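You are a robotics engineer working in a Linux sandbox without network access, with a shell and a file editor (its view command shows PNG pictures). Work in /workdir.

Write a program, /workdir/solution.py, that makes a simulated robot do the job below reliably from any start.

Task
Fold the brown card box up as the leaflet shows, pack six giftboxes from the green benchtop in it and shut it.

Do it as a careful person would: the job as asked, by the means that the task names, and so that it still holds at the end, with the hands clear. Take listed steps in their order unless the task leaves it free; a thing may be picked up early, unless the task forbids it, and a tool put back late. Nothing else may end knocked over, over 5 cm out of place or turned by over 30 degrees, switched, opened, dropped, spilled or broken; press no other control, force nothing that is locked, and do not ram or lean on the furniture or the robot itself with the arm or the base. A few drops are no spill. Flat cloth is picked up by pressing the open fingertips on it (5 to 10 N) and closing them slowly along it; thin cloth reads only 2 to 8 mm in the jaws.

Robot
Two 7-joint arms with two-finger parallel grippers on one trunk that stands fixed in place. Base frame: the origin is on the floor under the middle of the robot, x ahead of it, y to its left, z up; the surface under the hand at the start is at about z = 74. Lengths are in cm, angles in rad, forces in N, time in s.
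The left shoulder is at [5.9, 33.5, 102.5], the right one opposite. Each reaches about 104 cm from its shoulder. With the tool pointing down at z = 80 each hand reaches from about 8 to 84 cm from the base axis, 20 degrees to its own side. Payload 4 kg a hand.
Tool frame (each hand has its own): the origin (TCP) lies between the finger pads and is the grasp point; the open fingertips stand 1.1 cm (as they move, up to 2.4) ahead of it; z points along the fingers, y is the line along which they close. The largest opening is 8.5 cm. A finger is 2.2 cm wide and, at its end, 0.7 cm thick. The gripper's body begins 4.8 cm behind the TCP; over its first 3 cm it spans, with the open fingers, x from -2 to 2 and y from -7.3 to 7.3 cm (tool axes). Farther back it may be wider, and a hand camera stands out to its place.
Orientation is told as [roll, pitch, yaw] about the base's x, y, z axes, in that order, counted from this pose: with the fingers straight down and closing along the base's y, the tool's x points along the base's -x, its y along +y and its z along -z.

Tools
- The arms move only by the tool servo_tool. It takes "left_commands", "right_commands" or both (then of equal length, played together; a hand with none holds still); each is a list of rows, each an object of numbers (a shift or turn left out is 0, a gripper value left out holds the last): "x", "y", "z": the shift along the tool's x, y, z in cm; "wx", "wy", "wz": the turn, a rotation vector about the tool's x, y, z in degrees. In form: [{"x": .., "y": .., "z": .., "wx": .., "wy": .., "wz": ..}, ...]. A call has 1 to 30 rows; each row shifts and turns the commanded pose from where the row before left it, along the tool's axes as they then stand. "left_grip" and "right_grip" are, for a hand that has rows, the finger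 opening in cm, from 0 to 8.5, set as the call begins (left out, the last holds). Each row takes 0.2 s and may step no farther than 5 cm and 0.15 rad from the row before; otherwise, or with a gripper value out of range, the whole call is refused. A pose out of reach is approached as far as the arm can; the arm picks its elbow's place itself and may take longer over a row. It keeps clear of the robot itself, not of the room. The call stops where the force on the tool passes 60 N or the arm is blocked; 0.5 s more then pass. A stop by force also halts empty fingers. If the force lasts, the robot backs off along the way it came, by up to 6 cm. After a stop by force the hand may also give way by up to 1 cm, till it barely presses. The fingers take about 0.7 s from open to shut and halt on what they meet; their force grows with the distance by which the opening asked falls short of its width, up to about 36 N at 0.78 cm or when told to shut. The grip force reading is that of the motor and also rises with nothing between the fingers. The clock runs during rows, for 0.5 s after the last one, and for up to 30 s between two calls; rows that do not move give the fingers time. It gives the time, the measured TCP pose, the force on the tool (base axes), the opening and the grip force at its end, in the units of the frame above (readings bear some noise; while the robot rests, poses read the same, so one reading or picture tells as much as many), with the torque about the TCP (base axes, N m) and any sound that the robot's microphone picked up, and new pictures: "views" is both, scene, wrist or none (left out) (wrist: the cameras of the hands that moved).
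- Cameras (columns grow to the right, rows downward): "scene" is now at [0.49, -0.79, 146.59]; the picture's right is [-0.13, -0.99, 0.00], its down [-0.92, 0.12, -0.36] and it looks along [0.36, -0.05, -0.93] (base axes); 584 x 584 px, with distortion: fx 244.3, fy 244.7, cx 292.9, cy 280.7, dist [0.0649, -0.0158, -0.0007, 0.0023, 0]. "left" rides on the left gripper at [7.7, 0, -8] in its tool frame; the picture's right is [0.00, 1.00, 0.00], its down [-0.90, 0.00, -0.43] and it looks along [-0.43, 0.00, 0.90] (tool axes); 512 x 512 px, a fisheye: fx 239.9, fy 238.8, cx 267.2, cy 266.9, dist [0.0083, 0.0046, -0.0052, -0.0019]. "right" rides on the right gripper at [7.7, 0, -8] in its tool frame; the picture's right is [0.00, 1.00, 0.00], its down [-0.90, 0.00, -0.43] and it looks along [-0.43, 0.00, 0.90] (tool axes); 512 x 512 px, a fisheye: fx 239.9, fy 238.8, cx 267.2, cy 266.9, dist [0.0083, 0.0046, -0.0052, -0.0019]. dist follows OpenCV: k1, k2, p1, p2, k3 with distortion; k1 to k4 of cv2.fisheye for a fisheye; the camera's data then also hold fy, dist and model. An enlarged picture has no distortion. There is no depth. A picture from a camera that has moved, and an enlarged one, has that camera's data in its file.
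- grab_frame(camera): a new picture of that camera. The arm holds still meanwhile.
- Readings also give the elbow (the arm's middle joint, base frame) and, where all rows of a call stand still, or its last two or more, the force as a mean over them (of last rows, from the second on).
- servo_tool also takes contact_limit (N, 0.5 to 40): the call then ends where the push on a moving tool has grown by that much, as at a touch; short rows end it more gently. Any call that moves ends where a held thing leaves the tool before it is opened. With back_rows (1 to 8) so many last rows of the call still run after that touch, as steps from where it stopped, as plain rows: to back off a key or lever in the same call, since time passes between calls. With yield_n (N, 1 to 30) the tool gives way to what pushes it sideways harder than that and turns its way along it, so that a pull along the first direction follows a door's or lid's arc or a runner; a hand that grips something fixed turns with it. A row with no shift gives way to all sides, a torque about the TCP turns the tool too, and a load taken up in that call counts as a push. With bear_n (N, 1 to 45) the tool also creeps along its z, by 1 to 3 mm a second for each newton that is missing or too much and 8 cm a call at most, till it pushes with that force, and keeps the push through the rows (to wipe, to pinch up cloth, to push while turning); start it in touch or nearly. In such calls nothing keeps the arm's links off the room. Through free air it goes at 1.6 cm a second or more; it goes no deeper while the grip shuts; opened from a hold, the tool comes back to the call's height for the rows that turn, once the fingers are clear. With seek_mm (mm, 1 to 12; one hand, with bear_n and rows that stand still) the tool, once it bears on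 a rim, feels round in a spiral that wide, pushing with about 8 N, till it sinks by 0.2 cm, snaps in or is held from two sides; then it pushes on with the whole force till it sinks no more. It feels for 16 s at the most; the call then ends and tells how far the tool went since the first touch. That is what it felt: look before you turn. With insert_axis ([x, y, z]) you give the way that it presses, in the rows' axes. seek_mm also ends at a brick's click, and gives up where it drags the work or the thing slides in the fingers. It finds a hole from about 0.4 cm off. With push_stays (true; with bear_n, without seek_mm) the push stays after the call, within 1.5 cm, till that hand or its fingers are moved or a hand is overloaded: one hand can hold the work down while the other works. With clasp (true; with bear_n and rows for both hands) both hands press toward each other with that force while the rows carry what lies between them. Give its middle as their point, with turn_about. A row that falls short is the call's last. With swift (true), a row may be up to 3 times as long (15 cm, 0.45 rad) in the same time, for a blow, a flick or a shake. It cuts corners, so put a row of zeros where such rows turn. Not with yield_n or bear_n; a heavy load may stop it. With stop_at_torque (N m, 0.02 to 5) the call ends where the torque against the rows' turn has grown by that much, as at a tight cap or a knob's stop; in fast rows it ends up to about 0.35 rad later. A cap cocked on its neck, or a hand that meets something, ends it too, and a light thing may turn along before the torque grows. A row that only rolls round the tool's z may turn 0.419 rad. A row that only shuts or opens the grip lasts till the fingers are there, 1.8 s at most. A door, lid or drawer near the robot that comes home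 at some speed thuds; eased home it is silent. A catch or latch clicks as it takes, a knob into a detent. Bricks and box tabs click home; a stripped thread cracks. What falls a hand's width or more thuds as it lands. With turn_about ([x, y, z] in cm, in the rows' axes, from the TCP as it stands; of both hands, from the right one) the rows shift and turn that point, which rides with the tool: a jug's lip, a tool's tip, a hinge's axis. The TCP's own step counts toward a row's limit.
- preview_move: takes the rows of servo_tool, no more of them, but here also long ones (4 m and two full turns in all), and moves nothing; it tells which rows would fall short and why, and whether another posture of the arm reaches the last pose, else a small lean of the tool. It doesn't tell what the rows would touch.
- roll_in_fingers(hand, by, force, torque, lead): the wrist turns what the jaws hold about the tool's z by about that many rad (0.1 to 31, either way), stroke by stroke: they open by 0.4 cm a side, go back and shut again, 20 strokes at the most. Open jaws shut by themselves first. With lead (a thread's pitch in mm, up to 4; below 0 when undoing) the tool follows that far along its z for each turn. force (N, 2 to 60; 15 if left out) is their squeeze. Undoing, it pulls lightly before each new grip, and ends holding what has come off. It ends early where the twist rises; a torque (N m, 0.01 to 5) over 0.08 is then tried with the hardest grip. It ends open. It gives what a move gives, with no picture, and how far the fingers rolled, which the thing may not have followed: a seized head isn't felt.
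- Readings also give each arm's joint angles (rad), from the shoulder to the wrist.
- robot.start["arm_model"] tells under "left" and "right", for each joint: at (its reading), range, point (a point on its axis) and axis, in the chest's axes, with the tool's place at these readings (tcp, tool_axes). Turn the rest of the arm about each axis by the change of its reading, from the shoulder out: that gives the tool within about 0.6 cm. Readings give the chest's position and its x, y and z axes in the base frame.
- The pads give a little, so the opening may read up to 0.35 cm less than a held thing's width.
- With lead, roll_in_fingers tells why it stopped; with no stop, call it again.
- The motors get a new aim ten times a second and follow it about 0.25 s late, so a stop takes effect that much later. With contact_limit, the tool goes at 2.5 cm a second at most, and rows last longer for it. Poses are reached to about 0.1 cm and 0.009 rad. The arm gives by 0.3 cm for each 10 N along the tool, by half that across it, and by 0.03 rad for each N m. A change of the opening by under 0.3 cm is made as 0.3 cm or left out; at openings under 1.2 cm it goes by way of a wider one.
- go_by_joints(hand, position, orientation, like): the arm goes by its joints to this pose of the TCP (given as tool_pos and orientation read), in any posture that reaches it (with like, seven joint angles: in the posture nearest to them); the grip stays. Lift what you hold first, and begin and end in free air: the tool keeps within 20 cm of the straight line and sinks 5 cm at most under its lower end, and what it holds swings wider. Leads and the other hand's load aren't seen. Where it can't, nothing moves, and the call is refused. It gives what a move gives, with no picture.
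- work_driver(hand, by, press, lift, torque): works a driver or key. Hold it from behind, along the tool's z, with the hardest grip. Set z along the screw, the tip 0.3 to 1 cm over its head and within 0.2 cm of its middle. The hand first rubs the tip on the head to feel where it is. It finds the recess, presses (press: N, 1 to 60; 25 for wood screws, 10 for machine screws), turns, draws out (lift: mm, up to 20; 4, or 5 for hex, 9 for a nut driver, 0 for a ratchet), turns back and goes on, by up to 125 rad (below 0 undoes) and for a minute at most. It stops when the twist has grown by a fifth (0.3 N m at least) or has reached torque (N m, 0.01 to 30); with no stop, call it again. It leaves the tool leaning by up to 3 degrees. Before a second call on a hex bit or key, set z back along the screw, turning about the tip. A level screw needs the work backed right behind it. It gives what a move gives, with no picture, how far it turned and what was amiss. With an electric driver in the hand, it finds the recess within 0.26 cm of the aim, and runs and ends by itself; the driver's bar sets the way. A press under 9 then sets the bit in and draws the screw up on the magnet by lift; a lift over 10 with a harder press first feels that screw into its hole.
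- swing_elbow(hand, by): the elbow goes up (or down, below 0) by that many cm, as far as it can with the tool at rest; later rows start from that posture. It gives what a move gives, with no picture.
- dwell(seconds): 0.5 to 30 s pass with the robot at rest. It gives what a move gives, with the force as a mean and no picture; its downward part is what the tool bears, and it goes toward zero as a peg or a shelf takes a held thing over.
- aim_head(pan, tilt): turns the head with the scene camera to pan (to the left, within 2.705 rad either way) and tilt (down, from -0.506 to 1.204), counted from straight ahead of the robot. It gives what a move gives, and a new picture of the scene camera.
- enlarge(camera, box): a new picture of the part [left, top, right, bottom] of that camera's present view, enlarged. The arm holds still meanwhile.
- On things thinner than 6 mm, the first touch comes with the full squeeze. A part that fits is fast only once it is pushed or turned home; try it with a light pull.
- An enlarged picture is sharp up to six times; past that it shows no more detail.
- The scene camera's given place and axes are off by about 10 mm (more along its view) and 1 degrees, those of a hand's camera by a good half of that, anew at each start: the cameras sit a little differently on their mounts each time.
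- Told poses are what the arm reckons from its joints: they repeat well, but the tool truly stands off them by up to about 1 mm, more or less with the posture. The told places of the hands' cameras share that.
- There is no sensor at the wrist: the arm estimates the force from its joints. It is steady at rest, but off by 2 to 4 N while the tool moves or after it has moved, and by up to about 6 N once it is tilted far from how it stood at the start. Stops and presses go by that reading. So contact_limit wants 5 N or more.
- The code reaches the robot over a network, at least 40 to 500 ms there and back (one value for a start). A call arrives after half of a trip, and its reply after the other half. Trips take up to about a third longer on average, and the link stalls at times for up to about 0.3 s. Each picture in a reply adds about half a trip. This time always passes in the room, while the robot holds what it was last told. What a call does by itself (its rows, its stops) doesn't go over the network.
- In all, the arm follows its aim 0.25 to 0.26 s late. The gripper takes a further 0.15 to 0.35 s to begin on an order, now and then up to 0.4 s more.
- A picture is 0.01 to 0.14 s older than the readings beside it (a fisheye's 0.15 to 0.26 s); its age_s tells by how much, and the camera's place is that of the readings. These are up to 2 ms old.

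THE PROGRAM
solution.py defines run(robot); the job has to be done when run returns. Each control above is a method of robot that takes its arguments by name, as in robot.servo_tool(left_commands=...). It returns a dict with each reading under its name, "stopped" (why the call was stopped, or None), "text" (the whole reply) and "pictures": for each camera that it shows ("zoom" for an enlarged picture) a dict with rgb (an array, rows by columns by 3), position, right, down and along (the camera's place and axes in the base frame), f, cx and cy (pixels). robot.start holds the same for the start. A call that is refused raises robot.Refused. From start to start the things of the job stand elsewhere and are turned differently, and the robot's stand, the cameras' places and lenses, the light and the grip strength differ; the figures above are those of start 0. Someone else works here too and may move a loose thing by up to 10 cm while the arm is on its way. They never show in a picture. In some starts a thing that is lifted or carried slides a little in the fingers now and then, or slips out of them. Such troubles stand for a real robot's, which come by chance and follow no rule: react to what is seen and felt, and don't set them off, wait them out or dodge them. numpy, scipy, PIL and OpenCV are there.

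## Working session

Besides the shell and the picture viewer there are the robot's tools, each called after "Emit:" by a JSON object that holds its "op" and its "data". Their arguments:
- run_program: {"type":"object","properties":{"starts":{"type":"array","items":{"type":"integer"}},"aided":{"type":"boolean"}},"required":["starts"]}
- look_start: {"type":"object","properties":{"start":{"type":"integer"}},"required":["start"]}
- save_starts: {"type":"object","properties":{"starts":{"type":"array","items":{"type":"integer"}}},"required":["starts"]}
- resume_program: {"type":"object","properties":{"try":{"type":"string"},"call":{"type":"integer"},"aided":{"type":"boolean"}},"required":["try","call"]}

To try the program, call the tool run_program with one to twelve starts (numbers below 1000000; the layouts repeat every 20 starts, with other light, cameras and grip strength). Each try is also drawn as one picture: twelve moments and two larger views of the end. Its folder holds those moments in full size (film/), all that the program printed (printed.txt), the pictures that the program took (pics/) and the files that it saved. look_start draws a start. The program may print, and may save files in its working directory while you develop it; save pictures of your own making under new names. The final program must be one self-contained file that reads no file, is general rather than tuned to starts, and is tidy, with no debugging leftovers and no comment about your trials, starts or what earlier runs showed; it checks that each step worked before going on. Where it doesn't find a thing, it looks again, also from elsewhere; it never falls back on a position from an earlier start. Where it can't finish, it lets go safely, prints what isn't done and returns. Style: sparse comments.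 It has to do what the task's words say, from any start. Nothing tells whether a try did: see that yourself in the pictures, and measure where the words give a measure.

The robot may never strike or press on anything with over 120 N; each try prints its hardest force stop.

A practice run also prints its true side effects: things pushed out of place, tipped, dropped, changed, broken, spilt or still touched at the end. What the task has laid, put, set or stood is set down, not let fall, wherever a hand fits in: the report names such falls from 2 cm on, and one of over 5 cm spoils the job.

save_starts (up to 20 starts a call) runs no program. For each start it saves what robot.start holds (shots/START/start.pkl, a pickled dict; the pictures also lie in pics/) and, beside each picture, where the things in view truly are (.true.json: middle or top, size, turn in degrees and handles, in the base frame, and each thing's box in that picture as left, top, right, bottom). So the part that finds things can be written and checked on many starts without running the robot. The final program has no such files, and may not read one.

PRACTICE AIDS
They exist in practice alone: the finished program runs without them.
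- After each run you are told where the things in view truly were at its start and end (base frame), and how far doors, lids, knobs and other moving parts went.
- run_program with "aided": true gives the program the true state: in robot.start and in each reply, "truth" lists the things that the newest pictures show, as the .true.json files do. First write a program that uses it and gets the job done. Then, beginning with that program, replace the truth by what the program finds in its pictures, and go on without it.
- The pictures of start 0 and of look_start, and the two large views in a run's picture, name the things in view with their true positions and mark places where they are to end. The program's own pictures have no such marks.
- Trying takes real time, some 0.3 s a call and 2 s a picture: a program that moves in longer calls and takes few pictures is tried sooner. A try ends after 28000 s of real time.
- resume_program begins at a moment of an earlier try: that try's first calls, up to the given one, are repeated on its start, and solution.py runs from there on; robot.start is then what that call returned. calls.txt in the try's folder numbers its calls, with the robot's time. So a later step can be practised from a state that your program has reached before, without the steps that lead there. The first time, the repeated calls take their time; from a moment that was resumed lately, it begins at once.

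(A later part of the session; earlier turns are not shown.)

```bash
cd /workdir; cat src/c_job.py
```

```text
TRIES = 4
SLOTS = [(3.1, 0), (3.1, 5.9), (-2.4, 5.9), (-2.4, -5.9), (3.1, -5.9), (-2.4, 0)]  # in the left hand's order
FOOTPRINT = vec(*[(u, v) for u in (-2.1, 0, 2.1) for v in (-2.1, 0, 2.1)], *mirrored((-1.1, 3.4), (1.1, 3.4)))


class Job:
    def __init__(self, robot):
        self.arms = Arms(robot)
        self.eyes = Eyes(robot, self.arms)
        self.box = self.eyes.box
        self.holder = self.home = None
        self.set_frame()

    # Looking and holding

    def set_frame(self):
        self.arms.origin = vec(self.box['x'], self.box['y'], self.box['z'])
        self.arms.axes = rot(Z, self.box['yaw'])

    def local(self, points):
        return (points - self.arms.origin) @ self.arms.axes

    def place(self, gift):
        u, v, _ = self.local(position(gift))
        return u, v, gift['yaw'] - self.box['yaw']

    def clearance(self, spots, gifts):
        """Room between spots (u, v) and these giftboxes."""
        room = 9.0
        for u, v, yaw in map(self.place, gifts):
            out = np.abs((np.asarray(spots) - (u, v)) @ rot(Z, yaw)[:2, :2]) - GIFT / 2
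            room = min(room, out.max(1).min())
        return room

    def headroom(self):
        return max(10, max(s[..., 2].max() for s in box_slabs(self.box)) - self.box['z'] + 1.5)

    def park(self, hands, u, higher=0):
        z = self.headroom()

        def perch(h, u, fwd):
            return {h: [(vec(u, 15 * h, z + 2 + higher), aim(fwd, 12 * h))]}

        options = [(u - nearer, fwd) for nearer in (0, 4, 8) for fwd in (0, 10)]
        best = {h: self.arms.rank([(h, *option) for option in options], perch)[0] for h in hands}
        self.arms.play({h: [self.arms.lifted(h, z)] + 3 * perch(*best[h])[h] for h in hands})
        self.arms.resync(hands)

    def look(self, u, free=(), sprung=()):
        self.holder = None
        for h in BOTH:
            with suppress(Blocked):
                self.arms.untwist(h)
        for higher in (0, 10, 20):
            with suppress(Blocked):
                self.park(BOTH, u, higher)
            shots = self.eyes.grab()
            if self.eyes.track(free, higher > 0, sprung):
                self.set_frame()
                self.eyes.gifts = [g for g in self.eyes.gifts if g['z'] < self.box['z'] + HALF]
                return self.eyes.find_gifts(shots)
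        raise GiveUp('the box is not to be seen')

    def glance(self):
        """Make sure, from where the hands are, that the box is still in its place."""
        before = dict(self.box)
        self.eyes.grab()
        found = self.eyes.track()
        self.set_frame()
        if not found or apart(self.box, before, 0.2) > 1.5:
            raise Blocked('the box has moved')

    def hold(self, h, u, v, fwd=0, newtons=34):
        R, z = aim(fwd, 20 * h), self.headroom()
        self.arms.move(h, [self.arms.lifted(h, z), ((u, v, z), R)], grip=0)
        self.holder = h
        self.arms.press(h, (u, v, CARD), R, newtons)
        self.glance()

    def retreat(self):
        """Let go of the card and draw back, the hand that holds the box down last."""
        arms = self.arms
        for h in sorted(BOTH, key=lambda h: h == self.holder):
            tip, R = arms.pose(h)
            if tip[2] < self.headroom():
                grip = min(arms.width(h) + 1.5, 8.5) if arms.width(h) > arms.grip[h] + 0.1 else None
                with suppress(Blocked):
                    arms.move(h, [(tip, R)] * 4 + [(tip - 7 * R[:, 2], R)], grip=grip, step=1.5)

    def view(self, u, v, z, fwd, side, yaw):
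        with suppress(Blocked):
            self.arms.play({h: [((u, v * h, z), aim(fwd, side * h, yaw * h))] * 3 for h in BOTH}, grip=0)
        return self.eyes.grab()

    def survey(self):
        """Measure the blank, the bench's height, and how the cameras sit on the hands."""
        arms, eyes = self.arms, self.eyes
        for h in BOTH:
            arms.untwist(h)
        if self.home is None and not eyes.track(wide=True):
            self.view(0, 18, 30, 0, 0, 0)
            if not eyes.track(wide=True):
                raise Blocked('no blank in view')
        self.set_frame()
        self.home = arms.origin
        views = [self.view(10, 14, 13, 12, 25, 10), self.view(2, 13, 13, 0, 5, 70), self.view(8, 14, 16, 0, 12, 0)]
        if not (eyes.track() and eyes.calibrate(sum(views, []), z=1)):
            raise Blocked('the views disagree')
        self.set_frame()
        heights = []
        for h in BOTH:
            R = aim(0, 15 * h)
            arms.move(h, [((1, 6 * h, 10), R)])
            heights.append(arms.press(h, (1, 6 * h, CARD), R, 12))
            self.park([h], 8)
        self.box['z'] += np.mean(heights) - 0.2
        eyes.calibrate(sum(views, []))
        self.set_frame()
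        self.home = arms.origin
        for shots in views:
            eyes.find_gifts(shots)

    # Sides and wings

    def panel_paths(self, h, u, hinge, length, fwd):
        """Fingertip poses that lift a flat panel by its edge, and that bend it over."""
        root, out = vec(u, hinge * h, 0), Y * h
        lift = Z * 1.1 * abs(cs(fwd)[1])

        def flat(gap, z, lean=0):
            return root + out * (length + gap) + Z * z + lift, aim(fwd, lean * h)

        def under(a, r, lean, push=0.0, dz=0.0):
            (c, s), R = cs(a), aim(fwd, lean * h)
            v, z = r * c + HALF * s - 0.06 * push * c, HALF + r * s - HALF * c - 0.03 * push * s + dz
            return root + out * v + Z * z + lift + R[:, 1] * 0.6 * h, R

        def over(a):
            (c, s), R = cs(a), aim(fwd, ramp(a, [90, 150], [30, 10]) * h)
            normal, spot = out * s - Z * c, root + Z * HALF + (length - 0.6) * (out * c + Z * s)
            return spot + normal * (HALF + stand_off(normal, R) - 0.3), R

        return flat, under, over

    def raise_panel(self, h, name, places, hinge, length, top):
        def paths(u, fwd):
            flat, under, over = self.panel_paths(h, u, hinge, length, fwd)
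            return {h: [flat(2.3, 0), flat(1.5, 0, 20), under(45, length, 30), over(top)],
                    -h: [((u, -3.5 * h, 0), aim(fwd, -20 * h))]}

        def room(u):
            spots = [(u + du, (hinge + length + dv) * h) for du in (-1.2, 0, 1.2) for dv in (0, 1.2, 2.4, 3.6)]
            return min(self.clearance(spots, self.eyes.gifts), 0.5)

        arms, places = self.arms, sorted(places, key=room, reverse=True)
        u, fwd = arms.choose([(u, fwd) for fwd in (0, -10, 10) for u in places], paths)
        flat, under, over = self.panel_paths(h, u, hinge, length, fwd)
        self.hold(-h, u, -3.5 * h, fwd, 42)
        if self.box[name] < 15:
            # Coming down over the card and sliding out moves any giftbox that lies too close.
            arms.move(h, [flat(-1.2, self.headroom()), flat(-1.2, 2.5)], grip=0)
            arms.move(h, [flat(-1.2, 0.75), flat(2.3, 0.75), flat(1.2, 0.75)], step=0.8)
            arms.move(h, [flat(1.05, -0.15), flat(-0.8, -0.15)], step=0.4)
            arms.move(h, [under(a, length - 0.1, ramp(a, [8, 30], [0, 20]), 21, ramp(a, [0, 20, 60], [-0.1, -0.15, -0.3]))
                          for a in np.linspace(2, 60, 29)])
            arms.move(h, [under(42, length + 0.1, 20), flat(1.55, 1.6, 20), flat(1.35, 0.38, 20)], step=0.7)
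        else:
            arms.move(h, [flat(1.55, self.headroom(), 20), flat(1.55, 2.5, 20), flat(1.35, 0.38, 20)], grip=0, step=2)
        arms.move(h, [flat(0.25, 0.38, 20)] + [
            under(a, length - 0.6, ramp(a, [20, 45], [20, 30]), dz=ramp(a, [20, 60], [-0.45, -0.3]))
            for a in range(24, 61, 4)], step=0.4)
        # A crease springs back a long way, and less after it has been held.
        arms.move(h, [over(a) for a in np.linspace(70, top, 18)])
        arms.wait(8)
        tip, R = over(75)
        arms.move(h, [over(a) for a in np.linspace(top, 75, 12)] + [(tip + 1.5 * h * Y, R)])
        self.box[name] = 90

    def raise_side(self, h):
        self.raise_panel(h, NAME[h] + ' side', (0, 1.5, -1.5, 3, -3, 4.5, -4.5), BASE_V, 3.9, 153)
        self.box.update({NAME[h] + ' front ear': -18, NAME[h] + ' back ear': -18})

    def raise_wing(self, h):
        self.raise_panel(h, NAME[h] + ' lid wing', (17.5, 19, 16, 20.5), WING_V, 3.0, 155)

    # Ears

    def fold_ear(self, h, end, top=160):
        def sweep(a, inward, z=0.65):
            c, s = cs(a)
            along, normal = vec(end * c, -h * s, 0), vec(end * s, h * c, 0)
            tip = vec(end * EAR_U, 10.2 * h, z) + 3.2 * along + (HALF + 1.1 * abs(s) + 1.3 * abs(c)) * normal
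            return tip, aim(0, -h * max(inward, ramp(a, [90, 140], [0, 8])))

        arms = self.arms
        inward, = arms.choose([(0,), (8,), (14,)], lambda lean: {h: [sweep(a, lean) for a in (-24, 30, 90)]})
        entry, R = vec(5.5 * end, (12.5 + 3.5 * cs(inward)[1]) * h, 0.65), sweep(-24, inward)[1]
        arms.move(h, [arms.lifted(h, 6.5), (entry + 6 * Z, R), (entry + 2 * Z, R)], grip=0, step=2.5)
        arms.move(h, [(entry, R)] + [sweep(a, inward) for a in np.linspace(-24, top, 22)], step=0.8)
        arms.wait(5)
        arms.move(h, [sweep(a, inward) for a in np.linspace(top, 65, 12)[1:]] + [sweep(65, inward, 6.5)], step=1.5)

    def fold_ears(self, h):
        self.hold(-h, 0, -3.5 * h)
        for end, name in ((1, ' back ear'), (-1, ' front ear')):
            if self.box[NAME[h] + name] < 80:
                self.fold_ear(h, end)
                self.box[NAME[h] + name] = 90

    # Tilting the box by its sides, so that the bench bends a crease

    def tilt_poses(self, end, angles, lean, shifts, place=0.0, back=0.0):
        pivot, R = vec(end * BASE_U, 0, HALF), aim(end * lean)
        grasp = vec(place, 0, 1.3 if lean < 42 else 1.9) - back * R[:, 2] - pivot
        return {h: [(pivot + rot(Y, end * a) @ grasp + vec(shift, h * BASE_V, -ramp(a, [0, 15], [0, 0.2])),
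                     rot(Y, end * a) @ R) for a, shift in zip(angles, np.broadcast_to(shifts, len(angles)))]
                for h in BOTH}

    def take_sides(self, end, angle, lean, place=0.0):
        above, near, on = (self.tilt_poses(end, [angle], lean, 0, place, back) for back in (8, 0.3, 0))
        self.arms.play({h: above[h] * 3 for h in BOTH}, grip=3.6)
        self.glance()
        self.arms.play(near, step=1, contact_limit=15)
        self.arms.play({h: on[h] * 4 for h in BOTH}, grip=0)
        if not all(0.12 < self.arms.width(h) < 0.7 for h in BOTH):
            raise Blocked('missed the sides')

    def swing(self, paths):
        """Carry the box along both hands' paths; if that is stopped, take it back the way it came."""
        try:
            self.arms.play(paths, carrying=True)
        except Blocked:
            reached = np.argmin([np.linalg.norm(tip - self.arms.pose(1)[0]) for tip, _ in paths[1]])
            self.arms.play({h: path[reached::-1] for h, path in paths.items()})
            raise

    def leave_sides(self, end, angle, lean, shift, place=0.0):
        above, near = (self.tilt_poses(end, [angle], lean, shift, place, back) for back in (8, 0.3))
        self.arms.play({h: near[h] * 3 for h in BOTH}, grip=3)
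        self.arms.play(above, step=2)
        self.box['x'], self.box['y'] = (self.arms.origin + self.arms.axes[:, 0] * shift)[:2]
        self.set_frame()

    def lift_front(self, top=72):
        def paths(lean, shift, count=5):
            angles = np.linspace(0, top, count)
            return self.tilt_poses(-1, angles, lean, shift * (angles / top) ** 1.5)

        lean, shift = self.arms.choose([(a, s) for a in (30, 20, 40, 10, 50) for s in (8, 4, 12, 0)], paths)
        self.take_sides(-1, 0, lean)
        self.swing(paths(lean, shift, 20))
        self.arms.wait(8)
        self.arms.play({h: path[::-1] for h, path in paths(lean, shift, 20).items()})
        self.leave_sides(-1, 0, lean, 0)
        self.box.update({'front wall': 36, 'left side': 89, 'right side': 89})

    # The double front wall

    def front_paths(self, h, limit, side):
        """Poses that crease the wall top and that roll the inner wall in; the wrist stays behind u = limit."""
        def turn(u, lean):
            lean = min(lean, np.degrees(np.arcsin(np.clip((u - limit) / 33.4, 0, 1))))
            return aim(lean, side * h, 90 * h), lean

        def shut(u, z):
            R, lean = turn(u, 25)
            return vec(u - ramp(u, [-14, -9], [0.04, 0]) * (25 - lean), 0, z), R

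        def bend(a):
            # Sliding toward the crease keeps the front wall from tipping in onto the ears.
            c, s = cs(a)
            along, normal = vec(s, 0, c), vec(-c, 0, s)
            spot = vec(-7.3, 0, RIM) + ramp(a, [20, 85], [3.6, 2.7]) * along
            R, _ = turn(spot[0] - 1, 25)
            return spot + normal * (HALF + stand_off(normal, R) - ramp(a, [0, 60], [-0.3, 0.35])), R

        def pad(u, z, lean, opening=4.2):
            """The far pad's tip at (u, z); with the opening below 0, the near pad's."""
            R, lean = turn(u - opening / 2, lean)
            return vec(u, 0, z) - opening / 2 * vec(cs(lean)[0], 0, cs(lean)[1]), R

        return shut, bend, pad

    def lock_front(self):
        def paths(h, limit, side):
            shut, bend, pad = self.front_paths(h, limit, side)
            return {h: [shut(-16.5, 2.6), shut(-16.5, 9), shut(-8.3, 6.9), pad(-10, 9, 30), pad(-5, 5, 30)],
                    -h: [((4, -3 * h, 0), aim(-15, -20 * h))]}

        arms = self.arms
        h, limit, side = arms.choose(
            [(h, limit, side) for limit in (-31, -27, -24, -21) for side in (0, -8, 8) for h in BOTH], paths)
        shut, bend, pad = self.front_paths(h, limit, side)
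        self.hold(-h, 4, -3 * h, -15, 36)
        arms.move(h, [((-8, 10 * h, 13), shut(-16.5, 9)[1]), shut(-12, 12)], grip=0)
        if self.box['front wall'] < 68:
            arms.heard = ''

        if self.box['inner wall'] < 30:
            arms.move(h, [shut(-16.5, 10), shut(-16.5, 2.6)])
            arms.move(h, [shut(*spot) for spot in ((-14.3, 2.8), (-12.8, 4), (-11.2, 5.2), (-9.9, 6.1))], step=0.5)
            arms.move(h, [bend(a) for a in range(0, 91, 3)], step=0.5)
            arms.wait(8)
            arms.move(h, [bend(a) for a in np.linspace(90, 40, 9)[1:]] + [shut(-7.5, 8.5), shut(-10.5, 9.5)], step=0.8)
            arms.move(h, [pad(-10.3, 9.5, 30), pad(-10, 6.6, 30)], grip=4.2, step=1.5)
            arms.move(h, [pad(u, z, 30) for u, z in ((-7.5, 6.6), (-5.2, 5.8), (-4.2, 5.05), (-3.85, 4.3))], step=0.4)
            arms.move(h, [pad(-3.75, 3.2, 25)], step=0.3)
        else:
            # An inner wall that has sprung out again is curled already; the near pad stands the front wall up.
            arms.move(h, [pad(-11, z, 30, -4.2) for z in (8, 8, 8, 3)], grip=4.2, step=1.5)
            arms.move(h, [pad(u, z, 30, -4.2) for u, z in ((-9.3, 3), (-8.2, 3.4), (-7.1, 3.55))], step=0.3)
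            arms.move(h, [pad(-7.1, 3.55, 30, -3.3)] * 2 + [pad(-7.25, 3.4, 0, -3.3)], grip=3.3, step=0.3)
        self.box.update({'front wall': 90, 'wall top': 90, 'inner wall': 90})
< truncated lines 316-373 >
...e = arms.choose([(lean, place) for lean in (25, 35, 15, 5) for place in (1, 3)], paths)
        self.take_sides(1, angle, lean, place)
        self.swing(paths(lean, place, 16))
        self.leave_sides(1, 0, lean, shift, place)
        self.box['tilt'] = 0

    def flap_crease(self, back, lid=0.0):
        return vec(BASE_U, 0, HALF) + sum(n * vec(cs(a)[0], 0, cs(a)[1]) for n, a in ((WALL, back), (LID, back + lid)))

    def fold_flap(self, bend=100):
        """Pinching the sloping flap with an upright hand bends it; a twist bends it further."""
        arms, crease = self.arms, self.flap_crease(self.box['back wall'], self.box['lid'])
        twist = bend + self.box['back wall'] + self.box['lid'] - 90

        def on(h, side, lean, gap):
            R = rot(Y, -lean) @ aim(0, side * h, 90 * h)
            return crease + rot(Y, -lean) @ Z * (gap + 1.1 * cs(side)[1]), R

        h, side = arms.choose([(h, side) for side in (0, 10, 18) for h in BOTH],
                              lambda h, side: {h: [on(h, side, 0, 5), on(h, side, twist, 0)]})
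        arms.move(-h, [((8, -22 * h, 17), aim(0, -15 * h))])
        tip, R = on(h, side, 0, 5)
        arms.move(h, [(tip + vec(-5, 8 * h, 2), R)] + [(tip, R)] * 3, grip=6, step=2)
        self.glance()
        arms.move(h, [on(h, side, 0, -0.1)], step=1.5)
        for opening, gap in ((3, 0.1), (1.5, 0.4), (0, 0.6)):
            arms.move(h, [on(h, side, 0, gap)] * 3, grip=opening)
        arms.move(h, [on(h, side, a, 0.6) for a in np.r_[np.linspace(0, twist, 12), np.linspace(twist, 8, 10)]])
        arms.move(h, [on(h, side, 8, 0.6)] * 3 + [on(h, side, 8, 6)], grip=3)
        self.box['lid flap'] = 52

    # Packing

    def inside(self, gift):
        return in_tray(self.box, position(gift))

    def others(self, gift):
        return [g for g in self.eyes.gifts if apart(g, gift) > 2]

    def obstacles(self, gift):
        slabs = box_slabs(self.box) + [s for g in self.others(gift) for s in gift_slabs(g)]
        return self.local(np.vstack([s.reshape(-1, 3) for s in slabs]))

    def plan_grasp(self, gift):
        """The room that the best grasp has, its hand, the slot to go to, and what picks the hand's turn and pitch."""
        u, v, yaw = self.place(gift)
        h, points = 1 if v > 0 else -1, self.obstacles(gift)
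        points = points[points[:, 2] > 0.6]
        slot = max(SLOTS[::h], key=lambda s: min(self.clearance(FOOTPRINT + s, self.others(gift)), -0.3))

        def paths(turn, pitch):
            R = rot(Z, turn) @ aim(pitch)
            return {h: [((u, v, z), R) for z in (0.6, 5, 9)] + [((slot[0], v, 5), R), ((*slot, 0.8), aim(pitch))]}

        def free(turn, pitch):
            return min(0.5, *(hand_room(vec(*tip), R, GIFT + 1.1, points) for tip, R in paths(turn, pitch)[h][:4]))

        least = ramp(gift['x'], [45, 70], [-50, -15])  # the wrist's roll ends here
        turns = sorted((t for t in yaw % 90 + vec(-180, -90, 0, 90) if least < (t + self.box['yaw']) * h < 150), key=abs)
        rooms = {(turn, pitch): free(turn, pitch) for pitch in (0, -12, 12, -22, 22) for turn in turns}
        room = max(rooms.values())
        return room, h, slot, partial(self.arms.choose, [o for o in rooms if rooms[o] > room - 0.25], paths)

    def drag(self, h, gift):
        """Draw a giftbox by its top to where it has more room; one that stands or leans comes to lie flat."""
        arms, points, (u, v, yaw) = self.arms, self.obstacles(gift), self.place(gift)

        def room(shift):
            same_side = in_tray(self.box, position(gift) + arms.axes @ shift) == self.inside(gift)
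            return same_side, np.linalg.norm((points - shift)[:, :2] - (u, v), axis=1).min()

        if gift['pitch']:
            shifts = [way * vec(*cs(yaw), 0) for way in (3, -3)]
        else:
            shifts = [far * vec(*cs(a), 0) for far in (1, 2, 3) for a in range(0, 360, 30)]
        shift, rim = max(shifts, key=room), self.local(gift_slabs(gift)[0].reshape(-1, 3))
        top, R = rim[rim[:, 2] > rim[:, 2].max() - 0.8].mean(0), aim(0, 25 * h * (abs(v) > 14 and u > 4))
        arms.move(h, [((*top[:2], self.headroom()), R), (top + 2 * Z, R), (top + 2 * Z, R)], grip=0)
        self.eyes.forget(gift)
        with suppress(Blocked):
            arms.move(h, [((*top[:2], 1.2), R)], step=0.2, contact_limit=5)
        tip = arms.pose(h)[0] - 0.2 * Z
        arms.move(h, [(tip, R), (tip + shift, R), (tip + shift, R)], step=0.3)
        arms.move(h, [(tip + shift + 4 * Z, R)], step=1)

    def pack_one(self, gift):
        arms, eyes = self.arms, self.eyes
        room, h, slot, pick = self.plan_grasp(gift)
        if room < 0 or gift['pitch']:
            return self.drag(h, gift)
        turn, pitch = pick()
        (u, v, yaw), held = self.place(gift), aim(pitch)
        R, depth = rot(Z, turn) @ held, 0.5 + 1.1 * abs(cs(pitch)[1])
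        arms.move(h, [((u, v, self.headroom()), R)] + [((u, v, 7), R)] * 3, grip=GIFT + 1.1)
        self.glance()
        eyes.forget(gift)
        gift = min(eyes.find_gifts(eyes.shots), key=partial(apart, gift), default=None)
        if gift is None or gift['pitch'] or np.hypot(*np.subtract(self.place(gift)[:2], (u, v))) > 1.5:
            raise Blocked('the giftbox has moved')
        u, v, seen_yaw = self.place(gift)
        R, z = rot(Z, turn + (seen_yaw - yaw + 45) % 90 - 45) @ held, gift['z'] - self.box['z'] + depth
        arms.move(h, [((u, v, 4.5), R)])
        arms.move(h, [((u, v, z), R)], step=0.5, contact_limit=10)
        arms.move(h, [((u, v, z), R)] * 4, grip=GIFT - 0.3)
        if arms.width(h) < GIFT - 0.17:
            raise Blocked('missed the giftbox')
        eyes.forget(gift)
        try:
            self.carry(h, R, held, slot, depth)
        finally:
            if arms.width(h) > GIFT - 0.17:
                self.set_down(h, depth)

    def carry(self, h, R, held, slot, depth):
        """Take a giftbox round the lid's wing and just over the side, and line it up with its slot."""
        arms, z = self.arms, depth + RIM + 0.65
        u, v, _ = arms.pose(h)[0]
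        arms.move(h, [((u, v, z), R)], step=1.2, carrying=True)
        arms.move(h, [((slot[0], v, z), R)] + [((*slot, z), held)] * 3, step=3.5, carrying=True)
        self.eyes.grab()
        self.eyes.track()
        self.set_frame()
        tip, R = arms.pose(h)
        x, y, bottom = arms.origin + arms.axes @ (tip - depth * Z)
        guess = {'x': x, 'y': y, 'z': bottom, 'yaw': np.degrees(np.arctan2(*(arms.axes @ R)[:2, 1] * (-1, 1))), 'pitch': 0.0}
        gift, filled, _ = fit_gift([s for s in self.eyes.shots if s.hand == h], self.box, guess, z=0.2, pitch=4, yaw=1)
        slid = self.place(gift)[0] - tip[0] if filled > 0.4 else 0
        arms.move(h, [((slot[0] - slid, slot[1], z), held)], step=1.5, carrying=True)

    def set_down(self, h, depth):
        tip, R = self.arms.pose(h, True)
        with suppress(Blocked):
            self.arms.move(h, [((*tip[:2], depth), R)], step=0.4, carrying=True, contact_limit=8)
        tip = self.arms.pose(h)[0] + 0.1 * Z
        self.arms.move(h, [(tip, R)] * 3 + [(tip + 6 * Z, R)], grip=GIFT + 0.6, step=1.5)

    def astray(self):
        """The giftboxes yet to be moved; first those in the tray that are in the way of the lid or of another."""
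        def needs_moving(gift):
            rim = self.local(gift_slabs(gift)[0].reshape(-1, 3))
            slots = sum(self.clearance(FOOTPRINT + slot, [gift]) < -0.3 for slot in SLOTS)
            return (np.abs(rim - (0.7, 0, 0)) > (5.9, 9.1, 2.5)).any() or slots > 1 and not all(map(self.inside, gifts))

        gifts = self.eyes.gifts
        return sorted(filter(needs_moving, gifts),
                      key=lambda g: (not self.inside(g), -self.plan_grasp(g)[0], abs(self.place(g)[0] - 3)))

    def pack(self):
        eyes, turns = self.eyes, 0
        for _ in range(5 * GIFTS):
            for u, v in ((-6, 22), (2, 13), (16, 22)):
                if len(eyes.gifts) < GIFTS:
                    eyes.find_gifts(self.view(u, v, self.headroom() + 2, 0, 5, 70))
                    eyes.slipped |= len(eyes.gifts) < GIFTS
            gifts = self.astray()
            if not gifts:
                break
            try:
                self.pack_one(gifts[turns // 3 % len(gifts)])
            except Blocked:
                eyes.slipped = True
                self.retreat()
            self.look(6)
            turns = turns + 1 if len(self.astray()) >= len(gifts) else 0
        packed = sum(map(self.inside, eyes.gifts))
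        if packed < GIFTS:
            raise GiveUp(f'only {packed} giftboxes are in the box')

    # Shutting

    def clamp(self, h, rise, gap=0.0):
        """The open hand with one pad behind the back wall and the other fingertip on the lid."""
        turn = rot(Y, rise + 6.5)
        return vec(BASE_U + HALF + gap, -3 * h, 3.1) + turn @ vec(-4.25, 0, 0.19), turn @ aim(0, 10 * h, 90 * h)

    def shut_reach(self, h, fwd=20):
        return {h: [(vec(23.5, h, 8.3), aim(0, 25 * h)), (vec(20, 0, 12), aim(0, 18 * h)), self.clamp(h, 20, 3)],
                -h: [(vec(-7.8, -1.5 * h, 4), aim(fwd, -12 * h)), (vec(-11, -3 * h, 11), aim(12, -20 * h))]}

    def tuck_flap(self, h, fwd):
        arms, holding, tucking, clamp = self.arms, aim(fwd, -12 * h), aim(12, -20 * h), partial(self.clamp, h)
        lid, flap = self.box['lid'], min(self.box['lid flap'], 60)
        slope = min(self.box['back wall'] + lid, 140)

        def behind(a):
            back, R = min(a - lid, 90), aim(ramp(a, [60, 100], [0, -5]), 25 * h)
            c, s = cs(max(a, 90) - 90)
            return self.flap_crease(back, a - back) + 1.8 * vec(s, 0, -c) + HALF * vec(c, 0, s) + vec(1.1, h, 0), R

        def on_flap(rise, bend, gap=0.0):
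            c, s = cs(rise - bend)
            spot = self.flap_crease(90, 90 - rise) + 1.7 * vec(-c, 0, s) + (HALF + gap) * vec(s, 0, c)
            return spot + tucking[:, 0] * 1.1 - 3 * h * Y

        # One hand holds the tray by its front wall while the other swings the lid over.
        arms.move(-h, [((-7.7, -12 * h, self.headroom()), holding)] + [((-7.7, -1.5 * h, 7), holding)] * 3, grip=0)
        self.glance()
        arms.move(-h, [((-7.7, -1.5 * h, 4.8), holding)])
        arms.move(-h, [((-7.9, -1.5 * h, 3.1), holding)] * 2, step=0.2)
        self.holder = -h
        tip, R = behind(slope)
        arms.move(h, [(tip + vec(1.6, 5 * h, 10), R), (tip + vec(1.6, 0, 6), R), (tip + vec(1.6, 0, -0.3), R)], grip=0)
        arms.move(h, [behind(a) for a in np.linspace(slope, 152, 32)], step=1.2)

        # The first keeps the lid down by its flap while the other changes its hold.
        self.holder = None
        arms.move(-h, [((-7.9, -1.5 * h, 5), holding), ((-10.8, -3 * h, 6), tucking), ((-11, -3 * h, 11), tucking),
                       (on_flap(28, flap, 1.4), tucking)], step=2)
        arms.move(-h, [(on_flap(28, flap), tucking), (on_flap(19, flap + 5), tucking)], step=0.3)
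        tip, R = behind(152)
        over, turn = clamp(20, 3)
        arms.move(h, [(tip + vec(1, 0, 3), R), ((8, h, 14), R), (over + 6 * Z, turn)])
        arms.move(h, [(over + 5 * Z, turn)] * 3 + [clamp(20, 1.2)], grip=8.5, step=1.5)
        arms.move(h, [clamp(20), clamp(17)], step=0.3)

        # The flap is pushed in till it clears the front wall, and led down behind it.
        give = vec(0, 0, 0)
        for rise, bend in ((17, 70), (17, 82), (17, 92), (17, 99), (17, 101), (14.5, 101), (12, 100), (10, 98)):
            tip = on_flap(rise, bend) + give
            arms.play({-h: [(tip, tucking)] * 2, h: [clamp(rise)] * 2}, step=0.3)
            give = tip - arms.pose(-h)[0] + X * (arms.pose(h)[0] - clamp(rise)[0])
        self.box.update({'back wall': 87, 'lid': 93, 'lid flap': 87})
        tip = arms.pose(-h)[0]
        arms.move(-h, [(tip + vec(-2.5, 0, 0.5), tucking), (tip + vec(-3, 0, 3), tucking)], step=0.3)

    def shut(self):
        arms = self.arms
        h, fwd = arms.choose([(h, fwd) for fwd in (20, 12, 6) for h in BOTH], self.shut_reach)
        clamp = partial(self.clamp, h)
        if self.box['back wall'] + self.box['lid'] < 165:
            self.tuck_flap(h, fwd)
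        else:
            tip, R = clamp(12, 1.2)
            arms.move(h, [(tip + 6 * Z, R)] * 3 + [(tip, R)], grip=8.5, step=2)
        arms.move(h, [clamp(rise) for rise in np.linspace(9, -2, 12)] + [clamp(-2)] * 2)
        tip, R = clamp(3, 1)
        arms.move(h, [clamp(3, 0.5), (tip + 6 * Z, R)], step=1)

    # The whole job

    def steps(self):
        """Each step's aim and action, from which u it is checked, the angles to be seen, and how it may spring back."""
        yield 'find the blank', self.survey, 8, {}
        for h in BOTH:
            yield f'fold the {NAME[h]} side up', partial(self.raise_side, h), 6, {NAME[h] + ' side': (79, 100)}
        for h in BOTH:
            ears = {NAME[h] + end: (76, 125) for end in (' front ear', ' back ear')}
            yield f'fold the {NAME[h]} ears in', partial(self.fold_ears, h), 6, ears
        yield 'fold the front wall up', self.lift_front, 4, {'front wall': (24, 100)}
        yield 'lock the inner wall', self.lock_front, 6, {'front wall': (80, 100)}, [
            {'front wall': 51, 'wall top': 57, 'inner wall': angle} for angle in (54, 9)]
        yield 'fold the back wall', self.raise_back, 16, {'tilt': (25, 62)}
        for h in BOTH:
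            yield f'fold the {NAME[h]} wing in', partial(self.raise_wing, h), 16, {NAME[h] + ' lid wing': (84, 115)}
        yield 'set the tray down', self.lower_tray, 12, {'tilt': (-9, 9), 'back wall': (20, 70)}
        yield 'fold the flap in', self.fold_flap, 12, {'back wall': (20, 70), 'lid flap': (38, 85)}
        yield 'pack the giftboxes', self.pack, 10, {'back wall': (20, 70)}
        yield 'shut the lid', self.shut, 4, {'back wall + lid': (175, 190)}, [{'back wall': 55, 'lid': 50, 'lid flap': 42}]

    def ensure(self, action, u, goal, sprung=()):
        for _ in range(TRIES):
            trouble = None
            try:
                action()
            except Blocked as error:
                trouble = error
                self.retreat()
            self.look(u, [name for names in goal for name in names.split(' + ')], sprung)
            for names, (low, high) in goal.items():
                angle = sum(self.box[name] for name in names.split(' + '))
                if not low <= angle <= high:
                    trouble = trouble or f'{names} at {angle:.0f} degrees'
            if not trouble:
                return
        raise GiveUp(trouble)


def run(robot):
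    job = Job(robot)
    steps = list(job.steps())
    try:
        while steps:
            job.ensure(*steps[0][1:])
            del steps[0]
    except (Blocked, GiveUp, robot.Refused) as trouble:
        with suppress(Blocked, robot.Refused):
            job.retreat()
            job.park(BOTH, 8)
        print(f'Not done ({trouble}):', ', '.join(step[0] for step in steps))
```

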